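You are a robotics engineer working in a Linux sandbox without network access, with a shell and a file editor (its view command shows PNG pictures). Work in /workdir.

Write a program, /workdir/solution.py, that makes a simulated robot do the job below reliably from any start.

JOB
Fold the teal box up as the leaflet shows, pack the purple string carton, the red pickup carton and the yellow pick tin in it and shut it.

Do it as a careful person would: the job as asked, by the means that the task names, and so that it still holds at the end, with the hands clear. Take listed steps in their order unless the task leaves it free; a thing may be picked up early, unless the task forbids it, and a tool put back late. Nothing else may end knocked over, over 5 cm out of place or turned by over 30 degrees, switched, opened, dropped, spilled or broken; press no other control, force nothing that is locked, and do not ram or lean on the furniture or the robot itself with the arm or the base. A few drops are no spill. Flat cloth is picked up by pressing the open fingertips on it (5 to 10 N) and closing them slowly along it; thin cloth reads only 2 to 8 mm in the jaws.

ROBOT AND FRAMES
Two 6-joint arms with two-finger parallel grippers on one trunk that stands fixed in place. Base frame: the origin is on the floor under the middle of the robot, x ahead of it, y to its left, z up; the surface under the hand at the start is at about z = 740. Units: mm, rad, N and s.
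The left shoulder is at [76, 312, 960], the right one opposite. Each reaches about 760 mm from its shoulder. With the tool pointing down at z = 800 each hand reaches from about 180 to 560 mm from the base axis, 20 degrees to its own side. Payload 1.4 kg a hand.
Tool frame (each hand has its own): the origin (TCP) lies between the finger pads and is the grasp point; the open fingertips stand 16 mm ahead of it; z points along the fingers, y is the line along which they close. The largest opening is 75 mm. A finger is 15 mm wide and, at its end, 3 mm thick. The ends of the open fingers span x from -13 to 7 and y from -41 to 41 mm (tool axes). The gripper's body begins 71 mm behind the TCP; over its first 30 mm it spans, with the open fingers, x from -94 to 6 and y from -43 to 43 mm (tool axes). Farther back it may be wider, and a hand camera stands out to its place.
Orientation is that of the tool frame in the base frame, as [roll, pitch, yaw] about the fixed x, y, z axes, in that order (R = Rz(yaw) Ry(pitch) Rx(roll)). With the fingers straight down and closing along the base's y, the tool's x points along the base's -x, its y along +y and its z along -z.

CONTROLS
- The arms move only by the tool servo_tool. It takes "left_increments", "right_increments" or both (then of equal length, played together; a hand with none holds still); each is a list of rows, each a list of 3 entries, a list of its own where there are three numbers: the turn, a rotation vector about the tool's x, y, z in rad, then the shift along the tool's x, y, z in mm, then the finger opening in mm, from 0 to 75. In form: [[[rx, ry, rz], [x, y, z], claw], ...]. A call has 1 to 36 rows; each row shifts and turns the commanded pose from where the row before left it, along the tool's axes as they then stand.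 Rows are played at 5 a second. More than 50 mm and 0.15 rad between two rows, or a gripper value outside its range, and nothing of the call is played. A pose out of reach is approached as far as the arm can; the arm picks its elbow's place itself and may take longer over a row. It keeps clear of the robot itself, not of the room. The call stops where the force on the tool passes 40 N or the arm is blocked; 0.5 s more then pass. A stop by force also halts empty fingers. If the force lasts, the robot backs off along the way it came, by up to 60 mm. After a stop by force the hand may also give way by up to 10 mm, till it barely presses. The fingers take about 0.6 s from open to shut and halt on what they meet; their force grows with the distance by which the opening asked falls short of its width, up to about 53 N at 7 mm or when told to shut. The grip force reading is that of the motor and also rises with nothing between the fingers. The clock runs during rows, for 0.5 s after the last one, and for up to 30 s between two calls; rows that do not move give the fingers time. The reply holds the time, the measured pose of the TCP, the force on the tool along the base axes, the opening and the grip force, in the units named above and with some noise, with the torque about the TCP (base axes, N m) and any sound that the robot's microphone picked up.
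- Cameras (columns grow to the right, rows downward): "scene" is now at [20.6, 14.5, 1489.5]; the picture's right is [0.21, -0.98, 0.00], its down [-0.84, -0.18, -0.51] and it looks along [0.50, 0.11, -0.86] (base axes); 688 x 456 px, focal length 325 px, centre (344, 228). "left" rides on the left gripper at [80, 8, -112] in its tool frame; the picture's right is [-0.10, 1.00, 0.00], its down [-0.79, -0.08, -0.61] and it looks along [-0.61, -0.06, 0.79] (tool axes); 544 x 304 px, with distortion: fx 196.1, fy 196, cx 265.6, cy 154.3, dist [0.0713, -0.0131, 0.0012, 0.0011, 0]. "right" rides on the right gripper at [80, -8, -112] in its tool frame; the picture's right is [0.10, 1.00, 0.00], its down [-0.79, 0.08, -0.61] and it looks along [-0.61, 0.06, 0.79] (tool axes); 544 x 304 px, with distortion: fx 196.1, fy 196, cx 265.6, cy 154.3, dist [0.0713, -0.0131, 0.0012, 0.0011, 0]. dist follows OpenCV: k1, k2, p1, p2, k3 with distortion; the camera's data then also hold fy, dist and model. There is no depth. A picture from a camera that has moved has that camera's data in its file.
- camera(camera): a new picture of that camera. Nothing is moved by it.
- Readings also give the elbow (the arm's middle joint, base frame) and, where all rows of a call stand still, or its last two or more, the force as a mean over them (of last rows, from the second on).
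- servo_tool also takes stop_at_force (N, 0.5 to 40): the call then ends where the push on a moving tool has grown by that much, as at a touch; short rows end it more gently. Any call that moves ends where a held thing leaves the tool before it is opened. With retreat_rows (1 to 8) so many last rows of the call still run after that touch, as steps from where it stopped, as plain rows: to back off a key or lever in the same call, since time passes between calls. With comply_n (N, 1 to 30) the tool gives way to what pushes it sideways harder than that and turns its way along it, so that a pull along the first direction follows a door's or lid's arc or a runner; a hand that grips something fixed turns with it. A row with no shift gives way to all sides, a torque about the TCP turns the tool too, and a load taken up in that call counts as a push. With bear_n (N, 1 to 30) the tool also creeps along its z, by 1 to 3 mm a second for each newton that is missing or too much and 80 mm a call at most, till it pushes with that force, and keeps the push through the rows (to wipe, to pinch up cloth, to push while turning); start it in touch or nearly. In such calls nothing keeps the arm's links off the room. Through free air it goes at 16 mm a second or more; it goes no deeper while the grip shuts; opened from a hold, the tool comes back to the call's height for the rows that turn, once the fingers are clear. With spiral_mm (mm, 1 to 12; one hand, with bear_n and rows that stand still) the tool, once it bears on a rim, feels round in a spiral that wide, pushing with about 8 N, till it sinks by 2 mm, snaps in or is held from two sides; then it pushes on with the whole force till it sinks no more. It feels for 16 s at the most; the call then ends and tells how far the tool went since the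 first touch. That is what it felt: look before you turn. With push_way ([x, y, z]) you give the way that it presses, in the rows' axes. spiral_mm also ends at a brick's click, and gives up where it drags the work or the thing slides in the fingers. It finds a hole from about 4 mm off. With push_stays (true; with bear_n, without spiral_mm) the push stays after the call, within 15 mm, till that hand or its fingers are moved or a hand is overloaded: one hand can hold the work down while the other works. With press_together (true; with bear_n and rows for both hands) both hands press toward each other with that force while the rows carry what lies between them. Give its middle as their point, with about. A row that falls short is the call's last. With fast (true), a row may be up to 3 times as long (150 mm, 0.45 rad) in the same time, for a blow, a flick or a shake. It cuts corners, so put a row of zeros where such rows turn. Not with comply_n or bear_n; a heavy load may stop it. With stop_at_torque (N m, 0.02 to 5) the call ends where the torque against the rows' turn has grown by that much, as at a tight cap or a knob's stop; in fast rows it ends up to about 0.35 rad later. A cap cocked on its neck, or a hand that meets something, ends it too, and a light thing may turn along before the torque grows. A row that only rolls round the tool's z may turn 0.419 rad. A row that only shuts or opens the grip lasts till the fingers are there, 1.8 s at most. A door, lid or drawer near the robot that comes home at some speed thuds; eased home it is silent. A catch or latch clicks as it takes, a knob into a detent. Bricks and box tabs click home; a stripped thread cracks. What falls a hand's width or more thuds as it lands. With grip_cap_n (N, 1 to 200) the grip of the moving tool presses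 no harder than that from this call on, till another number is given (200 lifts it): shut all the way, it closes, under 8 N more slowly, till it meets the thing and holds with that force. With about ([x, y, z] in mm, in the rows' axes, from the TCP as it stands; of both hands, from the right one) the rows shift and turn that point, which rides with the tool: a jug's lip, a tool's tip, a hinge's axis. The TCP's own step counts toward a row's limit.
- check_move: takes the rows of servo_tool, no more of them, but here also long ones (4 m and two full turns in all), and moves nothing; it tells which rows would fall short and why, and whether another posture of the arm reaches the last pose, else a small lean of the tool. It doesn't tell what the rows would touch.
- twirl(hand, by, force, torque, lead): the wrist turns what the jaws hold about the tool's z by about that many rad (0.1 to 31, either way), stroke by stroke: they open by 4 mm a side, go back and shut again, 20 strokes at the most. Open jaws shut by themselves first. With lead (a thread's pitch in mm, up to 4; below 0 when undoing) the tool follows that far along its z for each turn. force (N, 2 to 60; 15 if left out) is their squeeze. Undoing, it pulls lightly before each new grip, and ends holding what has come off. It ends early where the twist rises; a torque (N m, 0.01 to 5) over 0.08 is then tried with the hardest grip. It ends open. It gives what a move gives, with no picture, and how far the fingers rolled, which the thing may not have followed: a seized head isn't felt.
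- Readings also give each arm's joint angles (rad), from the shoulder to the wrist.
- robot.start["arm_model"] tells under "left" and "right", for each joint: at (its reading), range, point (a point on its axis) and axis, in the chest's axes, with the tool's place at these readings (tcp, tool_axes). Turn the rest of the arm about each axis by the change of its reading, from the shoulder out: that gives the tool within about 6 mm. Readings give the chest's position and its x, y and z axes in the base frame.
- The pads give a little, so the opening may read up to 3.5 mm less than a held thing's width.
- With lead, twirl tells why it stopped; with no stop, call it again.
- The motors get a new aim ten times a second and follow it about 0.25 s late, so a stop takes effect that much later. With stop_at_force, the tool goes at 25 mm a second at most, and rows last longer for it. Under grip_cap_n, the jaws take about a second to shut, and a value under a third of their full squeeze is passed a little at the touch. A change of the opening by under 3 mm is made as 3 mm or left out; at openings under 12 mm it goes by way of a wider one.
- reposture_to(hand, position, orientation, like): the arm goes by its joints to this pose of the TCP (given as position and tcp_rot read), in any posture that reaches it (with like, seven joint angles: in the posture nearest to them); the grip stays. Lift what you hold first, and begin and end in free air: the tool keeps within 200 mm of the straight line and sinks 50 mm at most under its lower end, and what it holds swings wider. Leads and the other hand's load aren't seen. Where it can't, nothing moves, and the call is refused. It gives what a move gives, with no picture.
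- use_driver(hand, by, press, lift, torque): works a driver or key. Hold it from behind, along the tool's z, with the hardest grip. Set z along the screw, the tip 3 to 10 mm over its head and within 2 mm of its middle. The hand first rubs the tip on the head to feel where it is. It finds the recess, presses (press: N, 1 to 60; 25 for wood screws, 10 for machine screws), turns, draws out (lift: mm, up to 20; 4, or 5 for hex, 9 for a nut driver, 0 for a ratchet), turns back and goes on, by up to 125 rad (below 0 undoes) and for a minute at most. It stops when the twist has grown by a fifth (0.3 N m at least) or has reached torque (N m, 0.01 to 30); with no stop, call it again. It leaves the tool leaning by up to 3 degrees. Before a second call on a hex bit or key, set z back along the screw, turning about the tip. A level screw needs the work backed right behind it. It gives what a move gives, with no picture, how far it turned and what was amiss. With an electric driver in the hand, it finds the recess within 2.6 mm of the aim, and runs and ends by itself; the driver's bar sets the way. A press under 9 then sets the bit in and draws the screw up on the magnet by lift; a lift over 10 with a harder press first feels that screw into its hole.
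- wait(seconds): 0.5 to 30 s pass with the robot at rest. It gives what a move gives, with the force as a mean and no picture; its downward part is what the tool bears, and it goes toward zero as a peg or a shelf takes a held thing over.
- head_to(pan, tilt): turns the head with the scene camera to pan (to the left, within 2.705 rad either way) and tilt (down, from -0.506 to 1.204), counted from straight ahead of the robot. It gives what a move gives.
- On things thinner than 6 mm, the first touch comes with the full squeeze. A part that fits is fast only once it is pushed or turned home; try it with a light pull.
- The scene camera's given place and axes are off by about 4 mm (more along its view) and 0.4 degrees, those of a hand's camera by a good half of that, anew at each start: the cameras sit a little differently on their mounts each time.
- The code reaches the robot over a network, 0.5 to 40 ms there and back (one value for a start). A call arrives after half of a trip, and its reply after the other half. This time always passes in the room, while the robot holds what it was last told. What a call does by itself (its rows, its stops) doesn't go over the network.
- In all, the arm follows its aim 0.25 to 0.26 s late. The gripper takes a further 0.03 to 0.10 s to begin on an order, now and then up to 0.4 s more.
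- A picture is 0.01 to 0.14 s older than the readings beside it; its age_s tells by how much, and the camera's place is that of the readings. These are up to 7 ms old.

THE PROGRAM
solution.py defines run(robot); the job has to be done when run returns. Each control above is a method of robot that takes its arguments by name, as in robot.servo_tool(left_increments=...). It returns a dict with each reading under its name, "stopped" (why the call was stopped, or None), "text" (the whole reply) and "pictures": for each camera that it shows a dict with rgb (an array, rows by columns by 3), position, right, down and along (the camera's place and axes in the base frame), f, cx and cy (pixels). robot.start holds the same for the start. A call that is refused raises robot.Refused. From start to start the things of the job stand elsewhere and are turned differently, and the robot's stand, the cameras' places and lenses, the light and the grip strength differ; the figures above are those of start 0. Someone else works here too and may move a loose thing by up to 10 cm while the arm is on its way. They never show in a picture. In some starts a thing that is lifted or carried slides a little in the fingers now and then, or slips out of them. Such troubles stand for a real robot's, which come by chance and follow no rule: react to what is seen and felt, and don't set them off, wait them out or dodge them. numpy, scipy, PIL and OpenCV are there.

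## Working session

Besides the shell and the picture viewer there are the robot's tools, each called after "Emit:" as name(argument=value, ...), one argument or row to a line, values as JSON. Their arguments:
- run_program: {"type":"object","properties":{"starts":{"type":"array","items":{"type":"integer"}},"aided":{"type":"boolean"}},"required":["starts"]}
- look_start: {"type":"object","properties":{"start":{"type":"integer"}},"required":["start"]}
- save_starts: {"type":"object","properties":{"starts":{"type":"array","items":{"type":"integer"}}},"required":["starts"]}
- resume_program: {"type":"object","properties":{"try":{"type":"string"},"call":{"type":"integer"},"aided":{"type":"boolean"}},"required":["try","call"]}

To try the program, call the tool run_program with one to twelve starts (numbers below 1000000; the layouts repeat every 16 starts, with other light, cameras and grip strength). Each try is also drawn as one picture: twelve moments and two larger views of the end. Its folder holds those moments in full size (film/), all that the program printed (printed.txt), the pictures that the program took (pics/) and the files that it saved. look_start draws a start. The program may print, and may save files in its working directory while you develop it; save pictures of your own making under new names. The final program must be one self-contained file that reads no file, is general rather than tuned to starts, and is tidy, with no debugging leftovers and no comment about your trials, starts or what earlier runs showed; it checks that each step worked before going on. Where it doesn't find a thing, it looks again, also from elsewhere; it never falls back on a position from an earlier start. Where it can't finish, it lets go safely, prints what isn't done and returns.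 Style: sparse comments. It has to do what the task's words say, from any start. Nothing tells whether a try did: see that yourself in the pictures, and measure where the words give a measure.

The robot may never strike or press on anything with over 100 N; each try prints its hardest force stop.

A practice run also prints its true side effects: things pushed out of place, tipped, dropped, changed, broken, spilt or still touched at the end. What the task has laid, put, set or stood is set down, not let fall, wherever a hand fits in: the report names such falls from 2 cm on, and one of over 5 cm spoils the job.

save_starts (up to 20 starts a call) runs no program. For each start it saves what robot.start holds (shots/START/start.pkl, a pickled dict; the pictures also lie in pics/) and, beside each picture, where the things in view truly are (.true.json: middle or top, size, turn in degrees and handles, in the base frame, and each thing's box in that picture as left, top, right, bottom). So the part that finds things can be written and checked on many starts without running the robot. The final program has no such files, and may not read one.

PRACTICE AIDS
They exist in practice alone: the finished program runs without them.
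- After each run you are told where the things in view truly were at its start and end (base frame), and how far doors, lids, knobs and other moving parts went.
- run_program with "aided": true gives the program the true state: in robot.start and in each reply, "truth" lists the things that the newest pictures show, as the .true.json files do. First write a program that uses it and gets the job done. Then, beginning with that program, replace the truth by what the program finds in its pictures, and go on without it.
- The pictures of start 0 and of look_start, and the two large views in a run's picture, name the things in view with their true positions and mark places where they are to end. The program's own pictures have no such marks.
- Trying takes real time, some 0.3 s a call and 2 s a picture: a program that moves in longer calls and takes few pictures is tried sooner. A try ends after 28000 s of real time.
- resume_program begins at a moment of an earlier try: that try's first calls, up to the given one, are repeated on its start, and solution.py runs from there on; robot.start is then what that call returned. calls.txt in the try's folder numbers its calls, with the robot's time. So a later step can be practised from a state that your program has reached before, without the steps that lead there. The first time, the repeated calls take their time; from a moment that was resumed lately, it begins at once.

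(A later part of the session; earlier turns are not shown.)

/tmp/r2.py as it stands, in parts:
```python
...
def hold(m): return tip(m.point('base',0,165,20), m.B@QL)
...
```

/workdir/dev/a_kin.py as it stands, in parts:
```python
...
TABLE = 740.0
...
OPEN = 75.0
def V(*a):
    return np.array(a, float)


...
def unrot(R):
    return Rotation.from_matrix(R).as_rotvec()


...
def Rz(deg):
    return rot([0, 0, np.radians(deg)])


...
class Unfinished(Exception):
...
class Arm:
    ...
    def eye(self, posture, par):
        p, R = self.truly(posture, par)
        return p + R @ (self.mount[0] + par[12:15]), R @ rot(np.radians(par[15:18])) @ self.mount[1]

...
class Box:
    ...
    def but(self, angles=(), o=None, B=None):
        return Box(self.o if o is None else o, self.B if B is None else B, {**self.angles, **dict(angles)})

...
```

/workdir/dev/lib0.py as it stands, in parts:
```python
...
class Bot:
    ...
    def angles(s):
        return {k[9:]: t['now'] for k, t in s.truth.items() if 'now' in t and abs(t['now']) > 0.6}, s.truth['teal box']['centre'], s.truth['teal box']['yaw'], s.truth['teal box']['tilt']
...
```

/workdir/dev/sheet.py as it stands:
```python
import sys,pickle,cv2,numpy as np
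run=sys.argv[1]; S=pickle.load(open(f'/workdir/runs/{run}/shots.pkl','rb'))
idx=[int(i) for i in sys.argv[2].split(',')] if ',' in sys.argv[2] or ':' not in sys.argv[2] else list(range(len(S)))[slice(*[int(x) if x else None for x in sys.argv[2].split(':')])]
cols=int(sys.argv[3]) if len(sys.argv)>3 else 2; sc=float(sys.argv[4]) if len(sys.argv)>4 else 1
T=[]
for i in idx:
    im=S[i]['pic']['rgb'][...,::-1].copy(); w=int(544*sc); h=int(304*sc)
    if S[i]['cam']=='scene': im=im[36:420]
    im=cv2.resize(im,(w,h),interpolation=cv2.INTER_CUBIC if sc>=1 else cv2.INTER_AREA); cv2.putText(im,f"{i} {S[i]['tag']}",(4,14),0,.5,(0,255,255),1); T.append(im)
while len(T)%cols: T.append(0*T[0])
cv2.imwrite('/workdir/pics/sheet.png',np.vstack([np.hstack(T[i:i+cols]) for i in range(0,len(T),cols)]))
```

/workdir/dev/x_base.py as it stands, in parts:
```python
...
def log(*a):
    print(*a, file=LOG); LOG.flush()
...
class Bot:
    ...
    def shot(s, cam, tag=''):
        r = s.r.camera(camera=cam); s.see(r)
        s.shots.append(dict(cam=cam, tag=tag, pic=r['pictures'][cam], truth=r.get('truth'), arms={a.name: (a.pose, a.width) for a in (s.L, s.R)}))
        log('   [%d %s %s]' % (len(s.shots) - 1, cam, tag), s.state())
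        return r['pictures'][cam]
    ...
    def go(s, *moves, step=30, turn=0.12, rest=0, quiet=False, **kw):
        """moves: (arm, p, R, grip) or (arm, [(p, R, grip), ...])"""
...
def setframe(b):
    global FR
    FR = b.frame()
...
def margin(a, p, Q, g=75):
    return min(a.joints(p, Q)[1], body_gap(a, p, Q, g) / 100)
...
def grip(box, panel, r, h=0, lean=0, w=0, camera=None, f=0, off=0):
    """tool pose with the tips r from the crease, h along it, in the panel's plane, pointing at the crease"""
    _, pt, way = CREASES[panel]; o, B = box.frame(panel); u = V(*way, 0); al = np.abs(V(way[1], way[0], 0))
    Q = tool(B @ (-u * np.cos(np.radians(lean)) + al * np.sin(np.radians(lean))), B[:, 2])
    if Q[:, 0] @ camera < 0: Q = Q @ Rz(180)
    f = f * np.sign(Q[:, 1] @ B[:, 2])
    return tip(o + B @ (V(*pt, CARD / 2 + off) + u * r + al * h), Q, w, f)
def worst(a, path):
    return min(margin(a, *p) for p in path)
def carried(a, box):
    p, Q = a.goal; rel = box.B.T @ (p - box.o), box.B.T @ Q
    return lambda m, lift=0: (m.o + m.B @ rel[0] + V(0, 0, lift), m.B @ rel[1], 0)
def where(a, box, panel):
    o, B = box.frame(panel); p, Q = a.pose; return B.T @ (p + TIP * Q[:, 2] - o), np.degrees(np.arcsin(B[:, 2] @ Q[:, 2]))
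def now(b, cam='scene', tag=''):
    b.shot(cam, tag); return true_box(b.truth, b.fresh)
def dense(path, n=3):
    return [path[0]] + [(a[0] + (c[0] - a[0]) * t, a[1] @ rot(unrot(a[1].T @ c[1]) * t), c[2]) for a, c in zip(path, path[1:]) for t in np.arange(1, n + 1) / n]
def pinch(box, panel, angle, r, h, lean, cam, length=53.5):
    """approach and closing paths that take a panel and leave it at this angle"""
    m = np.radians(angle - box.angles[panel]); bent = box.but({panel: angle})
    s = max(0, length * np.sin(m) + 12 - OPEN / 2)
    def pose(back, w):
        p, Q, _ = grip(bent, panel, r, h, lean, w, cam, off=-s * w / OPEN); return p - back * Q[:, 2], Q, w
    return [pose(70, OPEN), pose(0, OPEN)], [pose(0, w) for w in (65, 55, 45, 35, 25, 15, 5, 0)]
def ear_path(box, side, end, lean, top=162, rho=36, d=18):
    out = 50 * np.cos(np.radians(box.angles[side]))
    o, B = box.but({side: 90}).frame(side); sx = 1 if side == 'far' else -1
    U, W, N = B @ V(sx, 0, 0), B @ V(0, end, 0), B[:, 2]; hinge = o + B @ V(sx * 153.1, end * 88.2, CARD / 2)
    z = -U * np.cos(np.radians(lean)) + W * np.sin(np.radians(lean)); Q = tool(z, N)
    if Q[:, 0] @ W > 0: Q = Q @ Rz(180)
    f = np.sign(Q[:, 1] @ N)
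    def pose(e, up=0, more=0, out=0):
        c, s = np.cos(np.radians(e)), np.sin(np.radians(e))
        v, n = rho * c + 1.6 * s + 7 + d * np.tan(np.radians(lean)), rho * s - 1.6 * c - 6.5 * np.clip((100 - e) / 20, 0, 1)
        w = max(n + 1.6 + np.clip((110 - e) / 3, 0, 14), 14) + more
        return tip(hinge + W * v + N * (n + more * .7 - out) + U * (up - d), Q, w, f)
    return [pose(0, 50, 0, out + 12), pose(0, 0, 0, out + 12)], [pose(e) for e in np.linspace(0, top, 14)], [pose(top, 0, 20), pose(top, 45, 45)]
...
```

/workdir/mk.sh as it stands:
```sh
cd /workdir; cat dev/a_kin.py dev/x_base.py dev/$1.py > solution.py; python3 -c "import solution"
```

```bash
cd /workdir && python3 - <<'E'
s=open('dev/x_base.py').read()
a=s.index('def pinch('); b=s.index('def ear_path')
s=s[:a]+'''def pinch(box, panel, angle, r, h, lean, cam, length=53.5, inside=22):
    """approach and closing paths that take a panel and leave it at this angle"""
    m = np.radians(angle - box.angles[panel]); bent = box.but({panel: angle})
    under = max(length * np.sin(m), 0) + 12; wide = min(OPEN, under + inside)
    def pose(back, t):
        p, Q, w = grip(bent, panel, r, h, lean, wide * t, cam, off=(wide / 2 - under) * t); return p - back * Q[:, 2], Q, w
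    return [pose(60, 1), pose(0, 1)], [pose(0, t) for t in (.8, .6, .4, .2, 0)]
'''+s[b:]
open('dev/x_base.py','w').write(s)
E
cat > dev/e12.py <<'E'
RESUME = '028_start1'
def main(b, robot):
    setframe(b); L, R = b.L, b.R
    box = now(b); t = where(L, box, 'inner')[0]; log(t); r = t[1] - 151.4; h = t[0]; cam = V(-1, 0, 0)
    m = box.but(o=V(400, -215, TABLE), B=np.eye(3)); hold = carried(L, box)
    b.go((L, [hold(box, 14), hold(m, 14), hold(m, 5)]), rest=1, step=12); box = now(b); setframe(b)
    def wall(fw, rest): return box.but({'front': fw, 'top': rest * .3, 'inner': rest * .7})
    def down(P, dz): return [(p - V(0, 0, dz), Q, w) for p, Q, w in P]
    P = [grip(wall(0, a), 'inner', r, h, 0, 0, cam) for a in range(45, 90, 5)]; P = [p for p in P if margin(L, *p) > .06]; log(len(P))
    b.go((L, down(P, 14)), rest=3); now(b, 'left', 'bent')
    p, Q, w = P[0]
    b.go((L, [P[0], (p, Q, 35), (p - 50 * Q[:, 2], Q, 35), (p - 50 * Q[:, 2] + V(0, 100, 60), Q, 35)]), rest=0); box = now(b, 'left', 'let go'); setframe(b)
    lean, h = 20, 0
    for phi in range(55, 90, 3):
        over, shut = pinch(box, 'inner', phi - box.angles['top'] - box.angles['front'], 20, h, lean, cam, 52)
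        if worst(R, dense([(*R.goal, 75)] + over + shut)) > .08: break
    else: raise Unfinished('no grip')
    log('phi', phi)
    b.go((R, over), rest=1); b.shot('right', 'over')
    b.go((R, shut), rest=4); box = now(b, 'left', 'pinched'); t = where(R, box, 'inner')[0]; log(t); r = t[1] - 151.4; h = t[0]
    box = box.but(o=V(*box.o[:2], TABLE), B=Rz(np.degrees(unrot(box.B))[2]))
    b.go((R, down([grip(wall(0, a), 'inner', r, h, lean, 0, cam) for a in np.linspace(phi, 142, 8)], 10)), rest=8); now(b, 'left', 'prebent')
    for fw in (30, 60, 85):
        b.go((R, down([grip(wall(f, 142 + (72 - 142) * f / 85), 'inner', r, h, lean, 0, cam) for f in np.linspace(fw - 25, fw, 3)], 18)), rest=2); now(b, 'left', 'fw %d' % fw)
E
sh mk.sh e12
```

```text
(no output)
```

Emit:
resume_program(
  try="028_start1",
  call=139,
  aided=true,
)

```text
start 1: the program ran to its end; ended at 245 s after 8 calls; force stops 0; side effects: none; picture: runs/031_start1/film.png
truly, at the start (base frame, mm): teal box middle [424.0, -125.0, 741.0], turned -177.0 degrees; purple string carton middle [483.0, 184.0, 750.0], turned -95.0 degrees; teal box inside top [424.0, -127.0, 743.0], turned -177.0 degrees; red pickup carton middle [396.0, 186.0, 753.0], turned -102.0 degrees; yellow pick tin middle [656.0, 148.0, 749.0], turned -2.0 degrees; teal box right side middle [296.0, -132.0, 741.0], turned to -0.0 degrees (shut 90.0, open 0.0); teal box right front ear middle [290.0, -14.0, 741.0], turned to -0.0 degrees (shut 90.0, open 0.0); teal box right back ear middle [302.0, -249.0, 741.0], turned to 0.0 degrees (shut 90.0, open 0.0); teal box front wall middle [418.0, -7.0, 741.0], turned to -0.0 degrees (shut 90.0, open 0.0); teal box wall top middle [416.0, 23.0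, 741.0], turned to -0.0 degrees (shut 90.0, open 0.0); teal box inner wall middle [415.0, 52.0, 741.0], turned to -0.0 degrees (shut 90.0, open 0.0); teal box back wall middle [430.0, -243.0, 741.0], turned to -0.0 degrees (shut 90.0, open 0.0); caddy middle [500.0, 440.0, 756.0], turned -90.0 degrees; teal box right lid wing middle [318.0, -366.0, 741.0], turned to 0.0 degrees (shut 90.0, open 0.0); teal box left side middle [552.0, -118.0, 741.0], turned to 0.0 degrees (shut 90.0, open 0.0); teal box left front ear middle [546.0, -1.0, 741.0], turned to -0.0 degrees (shut 90.0, open 0.0)
truly, at the end (base frame, mm): teal box middle [394.0, -224.0, 741.0], turned 176.0 degrees; purple string carton middle [483.0, 184.0, 750.0], turned -95.0 degrees; teal box inside top [393.0, -226.0, 743.0], turned 176.0 degrees; red pickup carton middle [396.0, 186.0, 753.0], turned -102.0 degrees; yellow pick tin middle [656.0, 148.0, 749.0], turned -2.0 degrees; teal box inner wall middle [405.0, -52.0, 757.0], turned to 33.8 degrees (shut 90.0, open 0.0); teal box wall top middle [403.0, -76.0, 742.0], turned to 1.1 degrees (shut 90.0, open 0.0); teal box front wall middle [401.0, -106.0, 742.0], turned to 0.1 degrees (shut 90.0, open 0.0); teal box right front ear middle [317.0, -129.0, 776.0], turned to 86.2 degrees (shut 90.0, open 0.0); teal box left front ear middle [480.0, -137.0, 775.0], turned to 81.0 degrees (shut 90.0, open 0.0); teal box right side middle [284.0, -217.0, 767.0], turned to 71.4 degrees (shut 90.0, open 0.0); teal box left side middle [502.0, -231.0, 767.0], turned to 74.9 degrees (shut 90.0, open 0.0); teal box right back ear middle [306.0, -309.0, 776.0], turned to 86.6 degrees (shut 90.0, open 0.0); teal box left back ear middle [468.0, -321.0,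 775.0], turned to 82.8 degrees (shut 90.0, open 0.0); teal box back wall middle [386.0, -342.0, 742.0], turned to 0.1 degrees (shut 90.0, open 0.0); caddy middle [500.0, 440.0, 756.0], turned -90.0 degrees
truly, parts that move: teal box right side turns from 90 (shut) to 0 (open) degrees: -0 at the start, -0 to 71.5 on the way, 71.4 at the end; teal box right front ear turns from 90 (shut) to 0 (open) degrees: -0 at the start, -0 to 86.3 on the way, 86.2 at the end; teal box right back ear turns from 90 (shut) to 0 (open) degrees: 0 at the start, 0 to 86.7 on the way, 86.6 at the end; teal box front wall turns from 90 (shut) to 0 (open) degrees: -0 at the start, -0 to 3.5 on the way, 0.1 at the end; teal box wall top turns from 90 (shut) to 0 (open) degrees: -0 at the start, -0 to 11.9 on the way, 1.1 at the end; teal box inner wall turns from 90 (shut) to 0 (open) degrees: -0 at the start, -0 to 69.4 on the way, 33.8 at the end; teal box back wall turns from 90 (shut) to 0 (open) degrees: -0 at the start, -0 to 0.1 on the way, 0.1 at the end; teal box right lid wing turns from 90 (shut) to 0 (open) degrees: 0 at the start, 0 to 0.2 on the way, 0.2 at the end
```

```bash
cd /workdir && cat runs/031_start1/log.txt | cut -c1-200 | grep -v "^right_\|^left_\|^chest"; python3 dev/sheet.py 031_start1 2:24 4 .7
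```

```text
   [0 scene ] fw=1.0 iw=33.7 lbe=82.9 lfe=81.1 llw=1.3? ls=74.9 rbe=86.7 rfe=86.3 rs=71.5 wt=9.0 box [389.0, -237.0, 742.0] 180.0 tilt 0
[ 12.2 176.8   1.4]
236 left tip [ 19.6 192.1  23.8] err [ 2.4 -8.  12.2] rot [-2.3 -0.9 -0.8] F [0.1 0.2 2.3] w 2.2  
   [1 scene ] fw=3.5 iw=32.1 lbe=82.9 lfe=81.1 llw=1.3? ls=74.9 rbe=86.7 rfe=86.2 rs=71.5 wt=8.6 box [393.0, -216.0, 741.0] 179.0 tilt 0
9
239 left tip [ 21.5 142.7  33.2] err [ 8.9 -9.4 18. ] rot [-2.8 -2.1 -0.9] F [-2.9  3.9  2.6] w 2.2  
   [2 left bent] iw=69.4 lbe=82.9 lfe=81.1 llw=1.3? ls=74.9 rbe=86.7 rfe=86.2 rs=71.4 wt=11.9 box [398.0, -228.0, 745.0] 178.0 tilt 2
243 left tip [ -3.1 314.8 113.3] err [-2.6 -1.8 -3.2] rot [ 0.2  0.7 -0.1] F [ 6.6 -0.6 -1.3] w 35.0  
   [3 left let go] iw=33.8 lbe=82.8 lfe=81.1? llw=1.3? ls=74.9 rbe=86.6 rfe=86.2 rs=71.4 wt=1.1 box [394.0, -224.0, 741.0] 176.0 tilt 0
phi 58
246 right tip [-23.7 157.6  77. ] err [-22.2 -10.6  61.3] rot [ 4.1  2.6 -0.2] F [-3.7 -5.9  0.1] w 49.9  ['right hand out of reach, approached as far as the arm can: row 11 (row 11: the arm would mee
UNFINISHED 
```

View /workdir/pics/sheet.png

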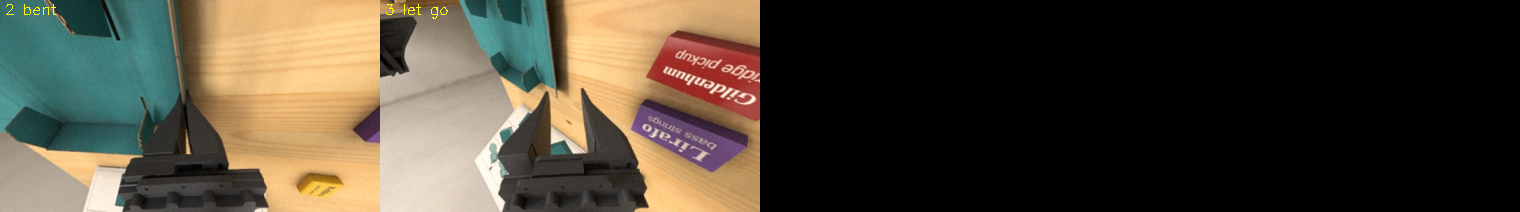

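```bash
cd /workdir && sed -i 's/(p - 50 \* Q\[:, 2\] + V(0, 100, 60), Q, 35)/(p - 50 * Q[:, 2] + V(0, 220, 90), Q, 35)/' dev/e12.py && sh mk.sh e12
```

```text
(no output)
```

Emit:
resume_program(
  try="028_start1",
  call=139,
  aided=true,
)

```text
start 1: the program ran to its end; ended at 259 s after 19 calls; force stops 0; side effects: none; picture: runs/032_start1/film.png
truly, at the start (base frame, mm): teal box middle [424.0, -125.0, 741.0], turned -177.0 degrees; purple string carton middle [483.0, 184.0, 750.0], turned -95.0 degrees; teal box inside top [424.0, -127.0, 743.0], turned -177.0 degrees; red pickup carton middle [396.0, 186.0, 753.0], turned -102.0 degrees; yellow pick tin middle [656.0, 148.0, 749.0], turned -2.0 degrees; teal box right side middle [296.0, -132.0, 741.0], turned to -0.0 degrees (shut 90.0, open 0.0); teal box right front ear middle [290.0, -14.0, 741.0], turned to -0.0 degrees (shut 90.0, open 0.0); teal box right back ear middle [302.0, -249.0, 741.0], turned to 0.0 degrees (shut 90.0, open 0.0); teal box front wall middle [418.0, -7.0, 741.0], turned to -0.0 degrees (shut 90.0, open 0.0); teal box wall top middle [416.0, 23.0, 741.0], turned to -0.0 degrees (shut 90.0, open 0.0); teal box inner wall middle [415.0, 52.0, 741.0], turned to -0.0 degrees (shut 90.0, open 0.0); teal box back wall middle [430.0, -243.0, 741.0], turned to -0.0 degrees (shut 90.0, open 0.0); caddy middle [500.0, 440.0, 756.0], turned -90.0 degrees; teal box right lid wing middle [318.0, -366.0, 741.0], turned to 0.0 degrees (shut 90.0, open 0.0); teal box left side middle [552.0, -118.0, 741.0], turned to 0.0 degrees (shut 90.0, open 0.0); teal box left front ear middle [546.0, -1.0, 741.0], turned to -0.0 degrees (shut 90.0, open 0.0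)
truly, at the end (base frame, mm): teal box middle [396.0, -226.0, 741.0], turned 176.0 degrees; purple string carton middle [483.0, 184.0, 750.0], turned -95.0 degrees; teal box inside top [395.0, -228.0, 743.0], turned 176.0 degrees; red pickup carton middle [396.0, 186.0, 753.0], turned -102.0 degrees; yellow pick tin middle [656.0, 148.0, 749.0], turned -2.0 degrees; teal box front wall middle [404.0, -108.0, 742.0], turned to 0.2 degrees (shut 90.0, open 0.0); teal box right front ear middle [320.0, -130.0, 776.0], turned to 86.2 degrees (shut 90.0, open 0.0); teal box left front ear middle [482.0, -139.0, 775.0], turned to 81.0 degrees (shut 90.0, open 0.0); teal box wall top middle [406.0, -78.0, 742.0], turned to -1.4 degrees (shut 90.0, open 0.0); teal box inner wall middle [408.0, -51.0, 752.0], turned to 25.3 degrees (shut 90.0, open 0.0); teal box right side middle [286.0, -218.0, 767.0], turned to 71.3 degrees (shut 90.0, open 0.0); teal box left side middle [504.0, -234.0, 767.0], turned to 74.9 degrees (shut 90.0, open 0.0); teal box right back ear middle [307.0, -310.0, 776.0], turned to 86.6 degrees (shut 90.0, open 0.0); teal box left back ear middle [469.0, -323.0, 775.0], turned to 82.8 degrees (shut 90.0, open 0.0); teal box back wall middle [387.0, -344.0, 742.0], turned to 0.0 degrees (shut 90.0, open 0.0); caddy middle [500.0, 440.0, 756.0], turned -90.0 degrees
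truly, parts that move: teal box right side turns from 90 (shut) to 0 (open) degrees: -0 at the start, -0 to 71.5 on the way, 71.3 at the end; teal box right front ear turns from 90 (shut) to 0 (open) degrees: -0 at the start, -0 to 86.3 on the way, 86.2 at the end; teal box right back ear turns from 90 (shut) to 0 (open) degrees: 0 at the start, 0 to 86.7 on the way, 86.6 at the end; teal box front wall turns from 90 (shut) to 0 (open) degrees: -0 at the start, -0.9 to 3.5 on the way, 0.2 at the end; teal box wall top turns from 90 (shut) to 0 (open) degrees: -0 at the start, -2 to 12 on the way, -1.4 at the end; teal box inner wall turns from 90 (shut) to 0 (open) degrees: -0 at the start, -0 to 69.3 on the way, 25.3 at the end; teal box back wall turns from 90 (shut) to 0 (open) degrees: -0 at the start, -0 to 0.2 on the way, 0 at the end; teal box right lid wing turns from 90 (shut) to 0 (open) degrees: 0 at the start, 0 to 0.2 on the way, 0.2 at the end
```

```bash
cd /workdir && cat runs/032_start1/log.txt | cut -c1-200 | grep -v "^right_\|^left_\|^chest" | tail -n +9; python3 dev/sheet.py 032_start1 4:24 3 .8; grep servo runs/032_start1/calls.txt | tail -6
```

```text
   [3 left let go] iw=69.3? lbe=82.9 lfe=81.0 llw=1.3 ls=74.9 rbe=86.6 rfe=86.2 rs=71.4 wt=12.0? box [394.0, -224.0, 741.0] 176.0 tilt 0
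phi 58
247 right tip [  1.8 161.7  28.9] err [1.8 4.1 6.3] rot [ 0.5 -0.5 -0. ] F [1.9 6.1 0. ] w 34.1  
   [4 right over] fw=-0.9 iw=24.4 lbe=82.8 lfe=81.0 llw=1.3? ls=74.9 rbe=86.6 rfe=86.2 rs=71.4 wt=-2.0 box [394.0, -224.0, 742.0] 176.0 tilt 0
249 right tip [  2.1 162.7  21.5] err [2.  0.8 1.5] rot [ 0.4 -0.4  0.1] F [-0.7 -3.1  0.6] w 0.0  
   [5 left pinched] fw=-0.9 iw=25.2 lbe=82.8 lfe=81.0 llw=1.3? ls=74.9 rbe=86.6 rfe=86.2 rs=71.4 wt=-1.5 box [394.0, -224.0, 742.0] 176.0 tilt 0
[  2.1 170.   16.5]
254 right tip [  0.7 137.2   8.6] err [-1.3  2.3  1. ] rot [ 0.3  0.6 -0.1] F [-0.4  1.   0.8] w 0.0  
   [6 left prebent] iw=25.3 lbe=82.8 lfe=81.0 llw=1.3? ls=74.9 rbe=86.6 rfe=86.2 rs=71.3 wt=-1.4 box [395.0, -225.0, 741.0] 176.0 tilt 0
256 right tip [  0.5 125.8  22. ] err [-0.5  0.3 -4.2] rot [-0.3  0.2 -0.2] F [ 0.8  1.  -1.5] w 0.0  
   [7 left fw 30] iw=25.3 lbe=82.8 lfe=81.0 llw=1.3? ls=74.9 rbe=86.6 rfe=86.2 rs=71.3 wt=-1.4 box [396.0, -226.0, 741.0] 176.0 tilt 0
257 right tip [  0.3 103.9  42.6] err [ 0.3  0.3 -2.3] rot [-0.2  0.2 -0.2] F [ 0.7  0.2 -2.2] w 0.0  
   [8 left fw 60] iw=25.3 lbe=82.8 lfe=81.0 llw=1.3? ls=74.9 rbe=86.6 rfe=86.2 rs=71.3 wt=-1.4 box [396.0, -226.0, 741.0] 176.0 tilt 0
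259 right tip [ 0.9 80.  50.4] err [0.9 1.1 0.3] rot [-0.2 -0.4 -0.2] F [0.4 0.2 1.3] w 0.0  
   [9 left fw 85] iw=25.3 lbe=82.8 lfe=81.0 llw=1.3? ls=74.9 rbe=86.6 rfe=86.2 rs=71.3 wt=-1.4 box [396.0, -226.0, 741.0] 176.0 tilt 0
147 246.8 s servo_tool
149 249.2 s servo_tool
151 254.3 s servo_tool
153 255.8 s servo_tool
155 257.4 s servo_tool
157 258.9 s servo_tool
```

View /workdir/pics/sheet.png

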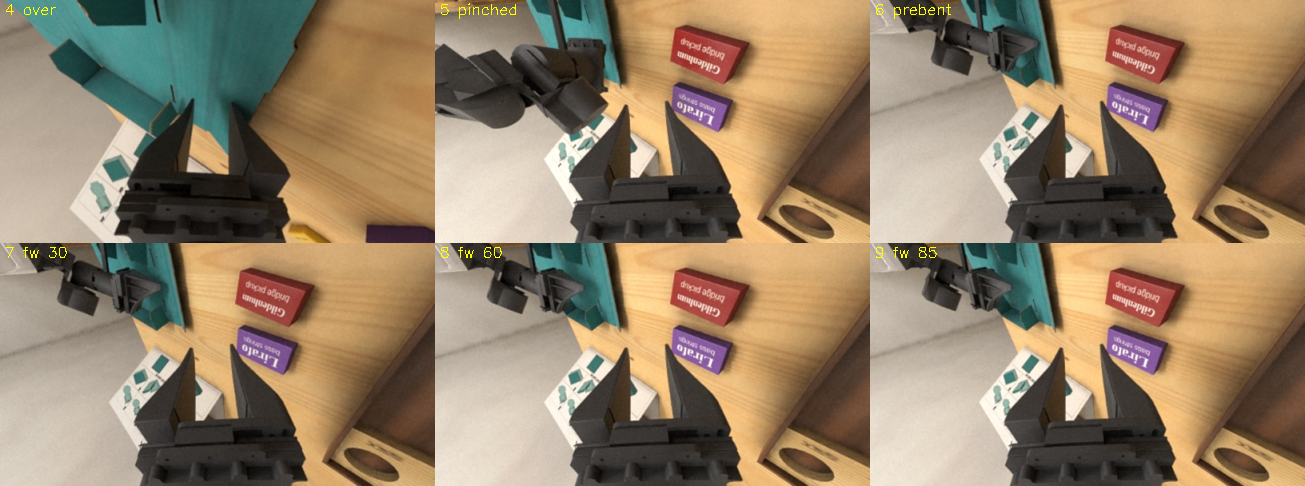

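```bash
cd /workdir; ls; ls dev; ls runs | tail -8
```

```text
dev
log.txt
mk.sh
pics
runs
shots
solution.py
start0
a_kin.py
cal0.py
cal1.py
e1.py
e10.py
e11.py
e12.py
e2.py
e3.py
e4.py
e5.py
e6.py
e7.py
e8.py
e9.py
geo.py
kp.py
lib0.py
off.py
sheet.py
vis0.py
x_base.py
025_start1
026_start1
027_start1
028_start1
029_start1
030_start1
031_start1
032_start1
```

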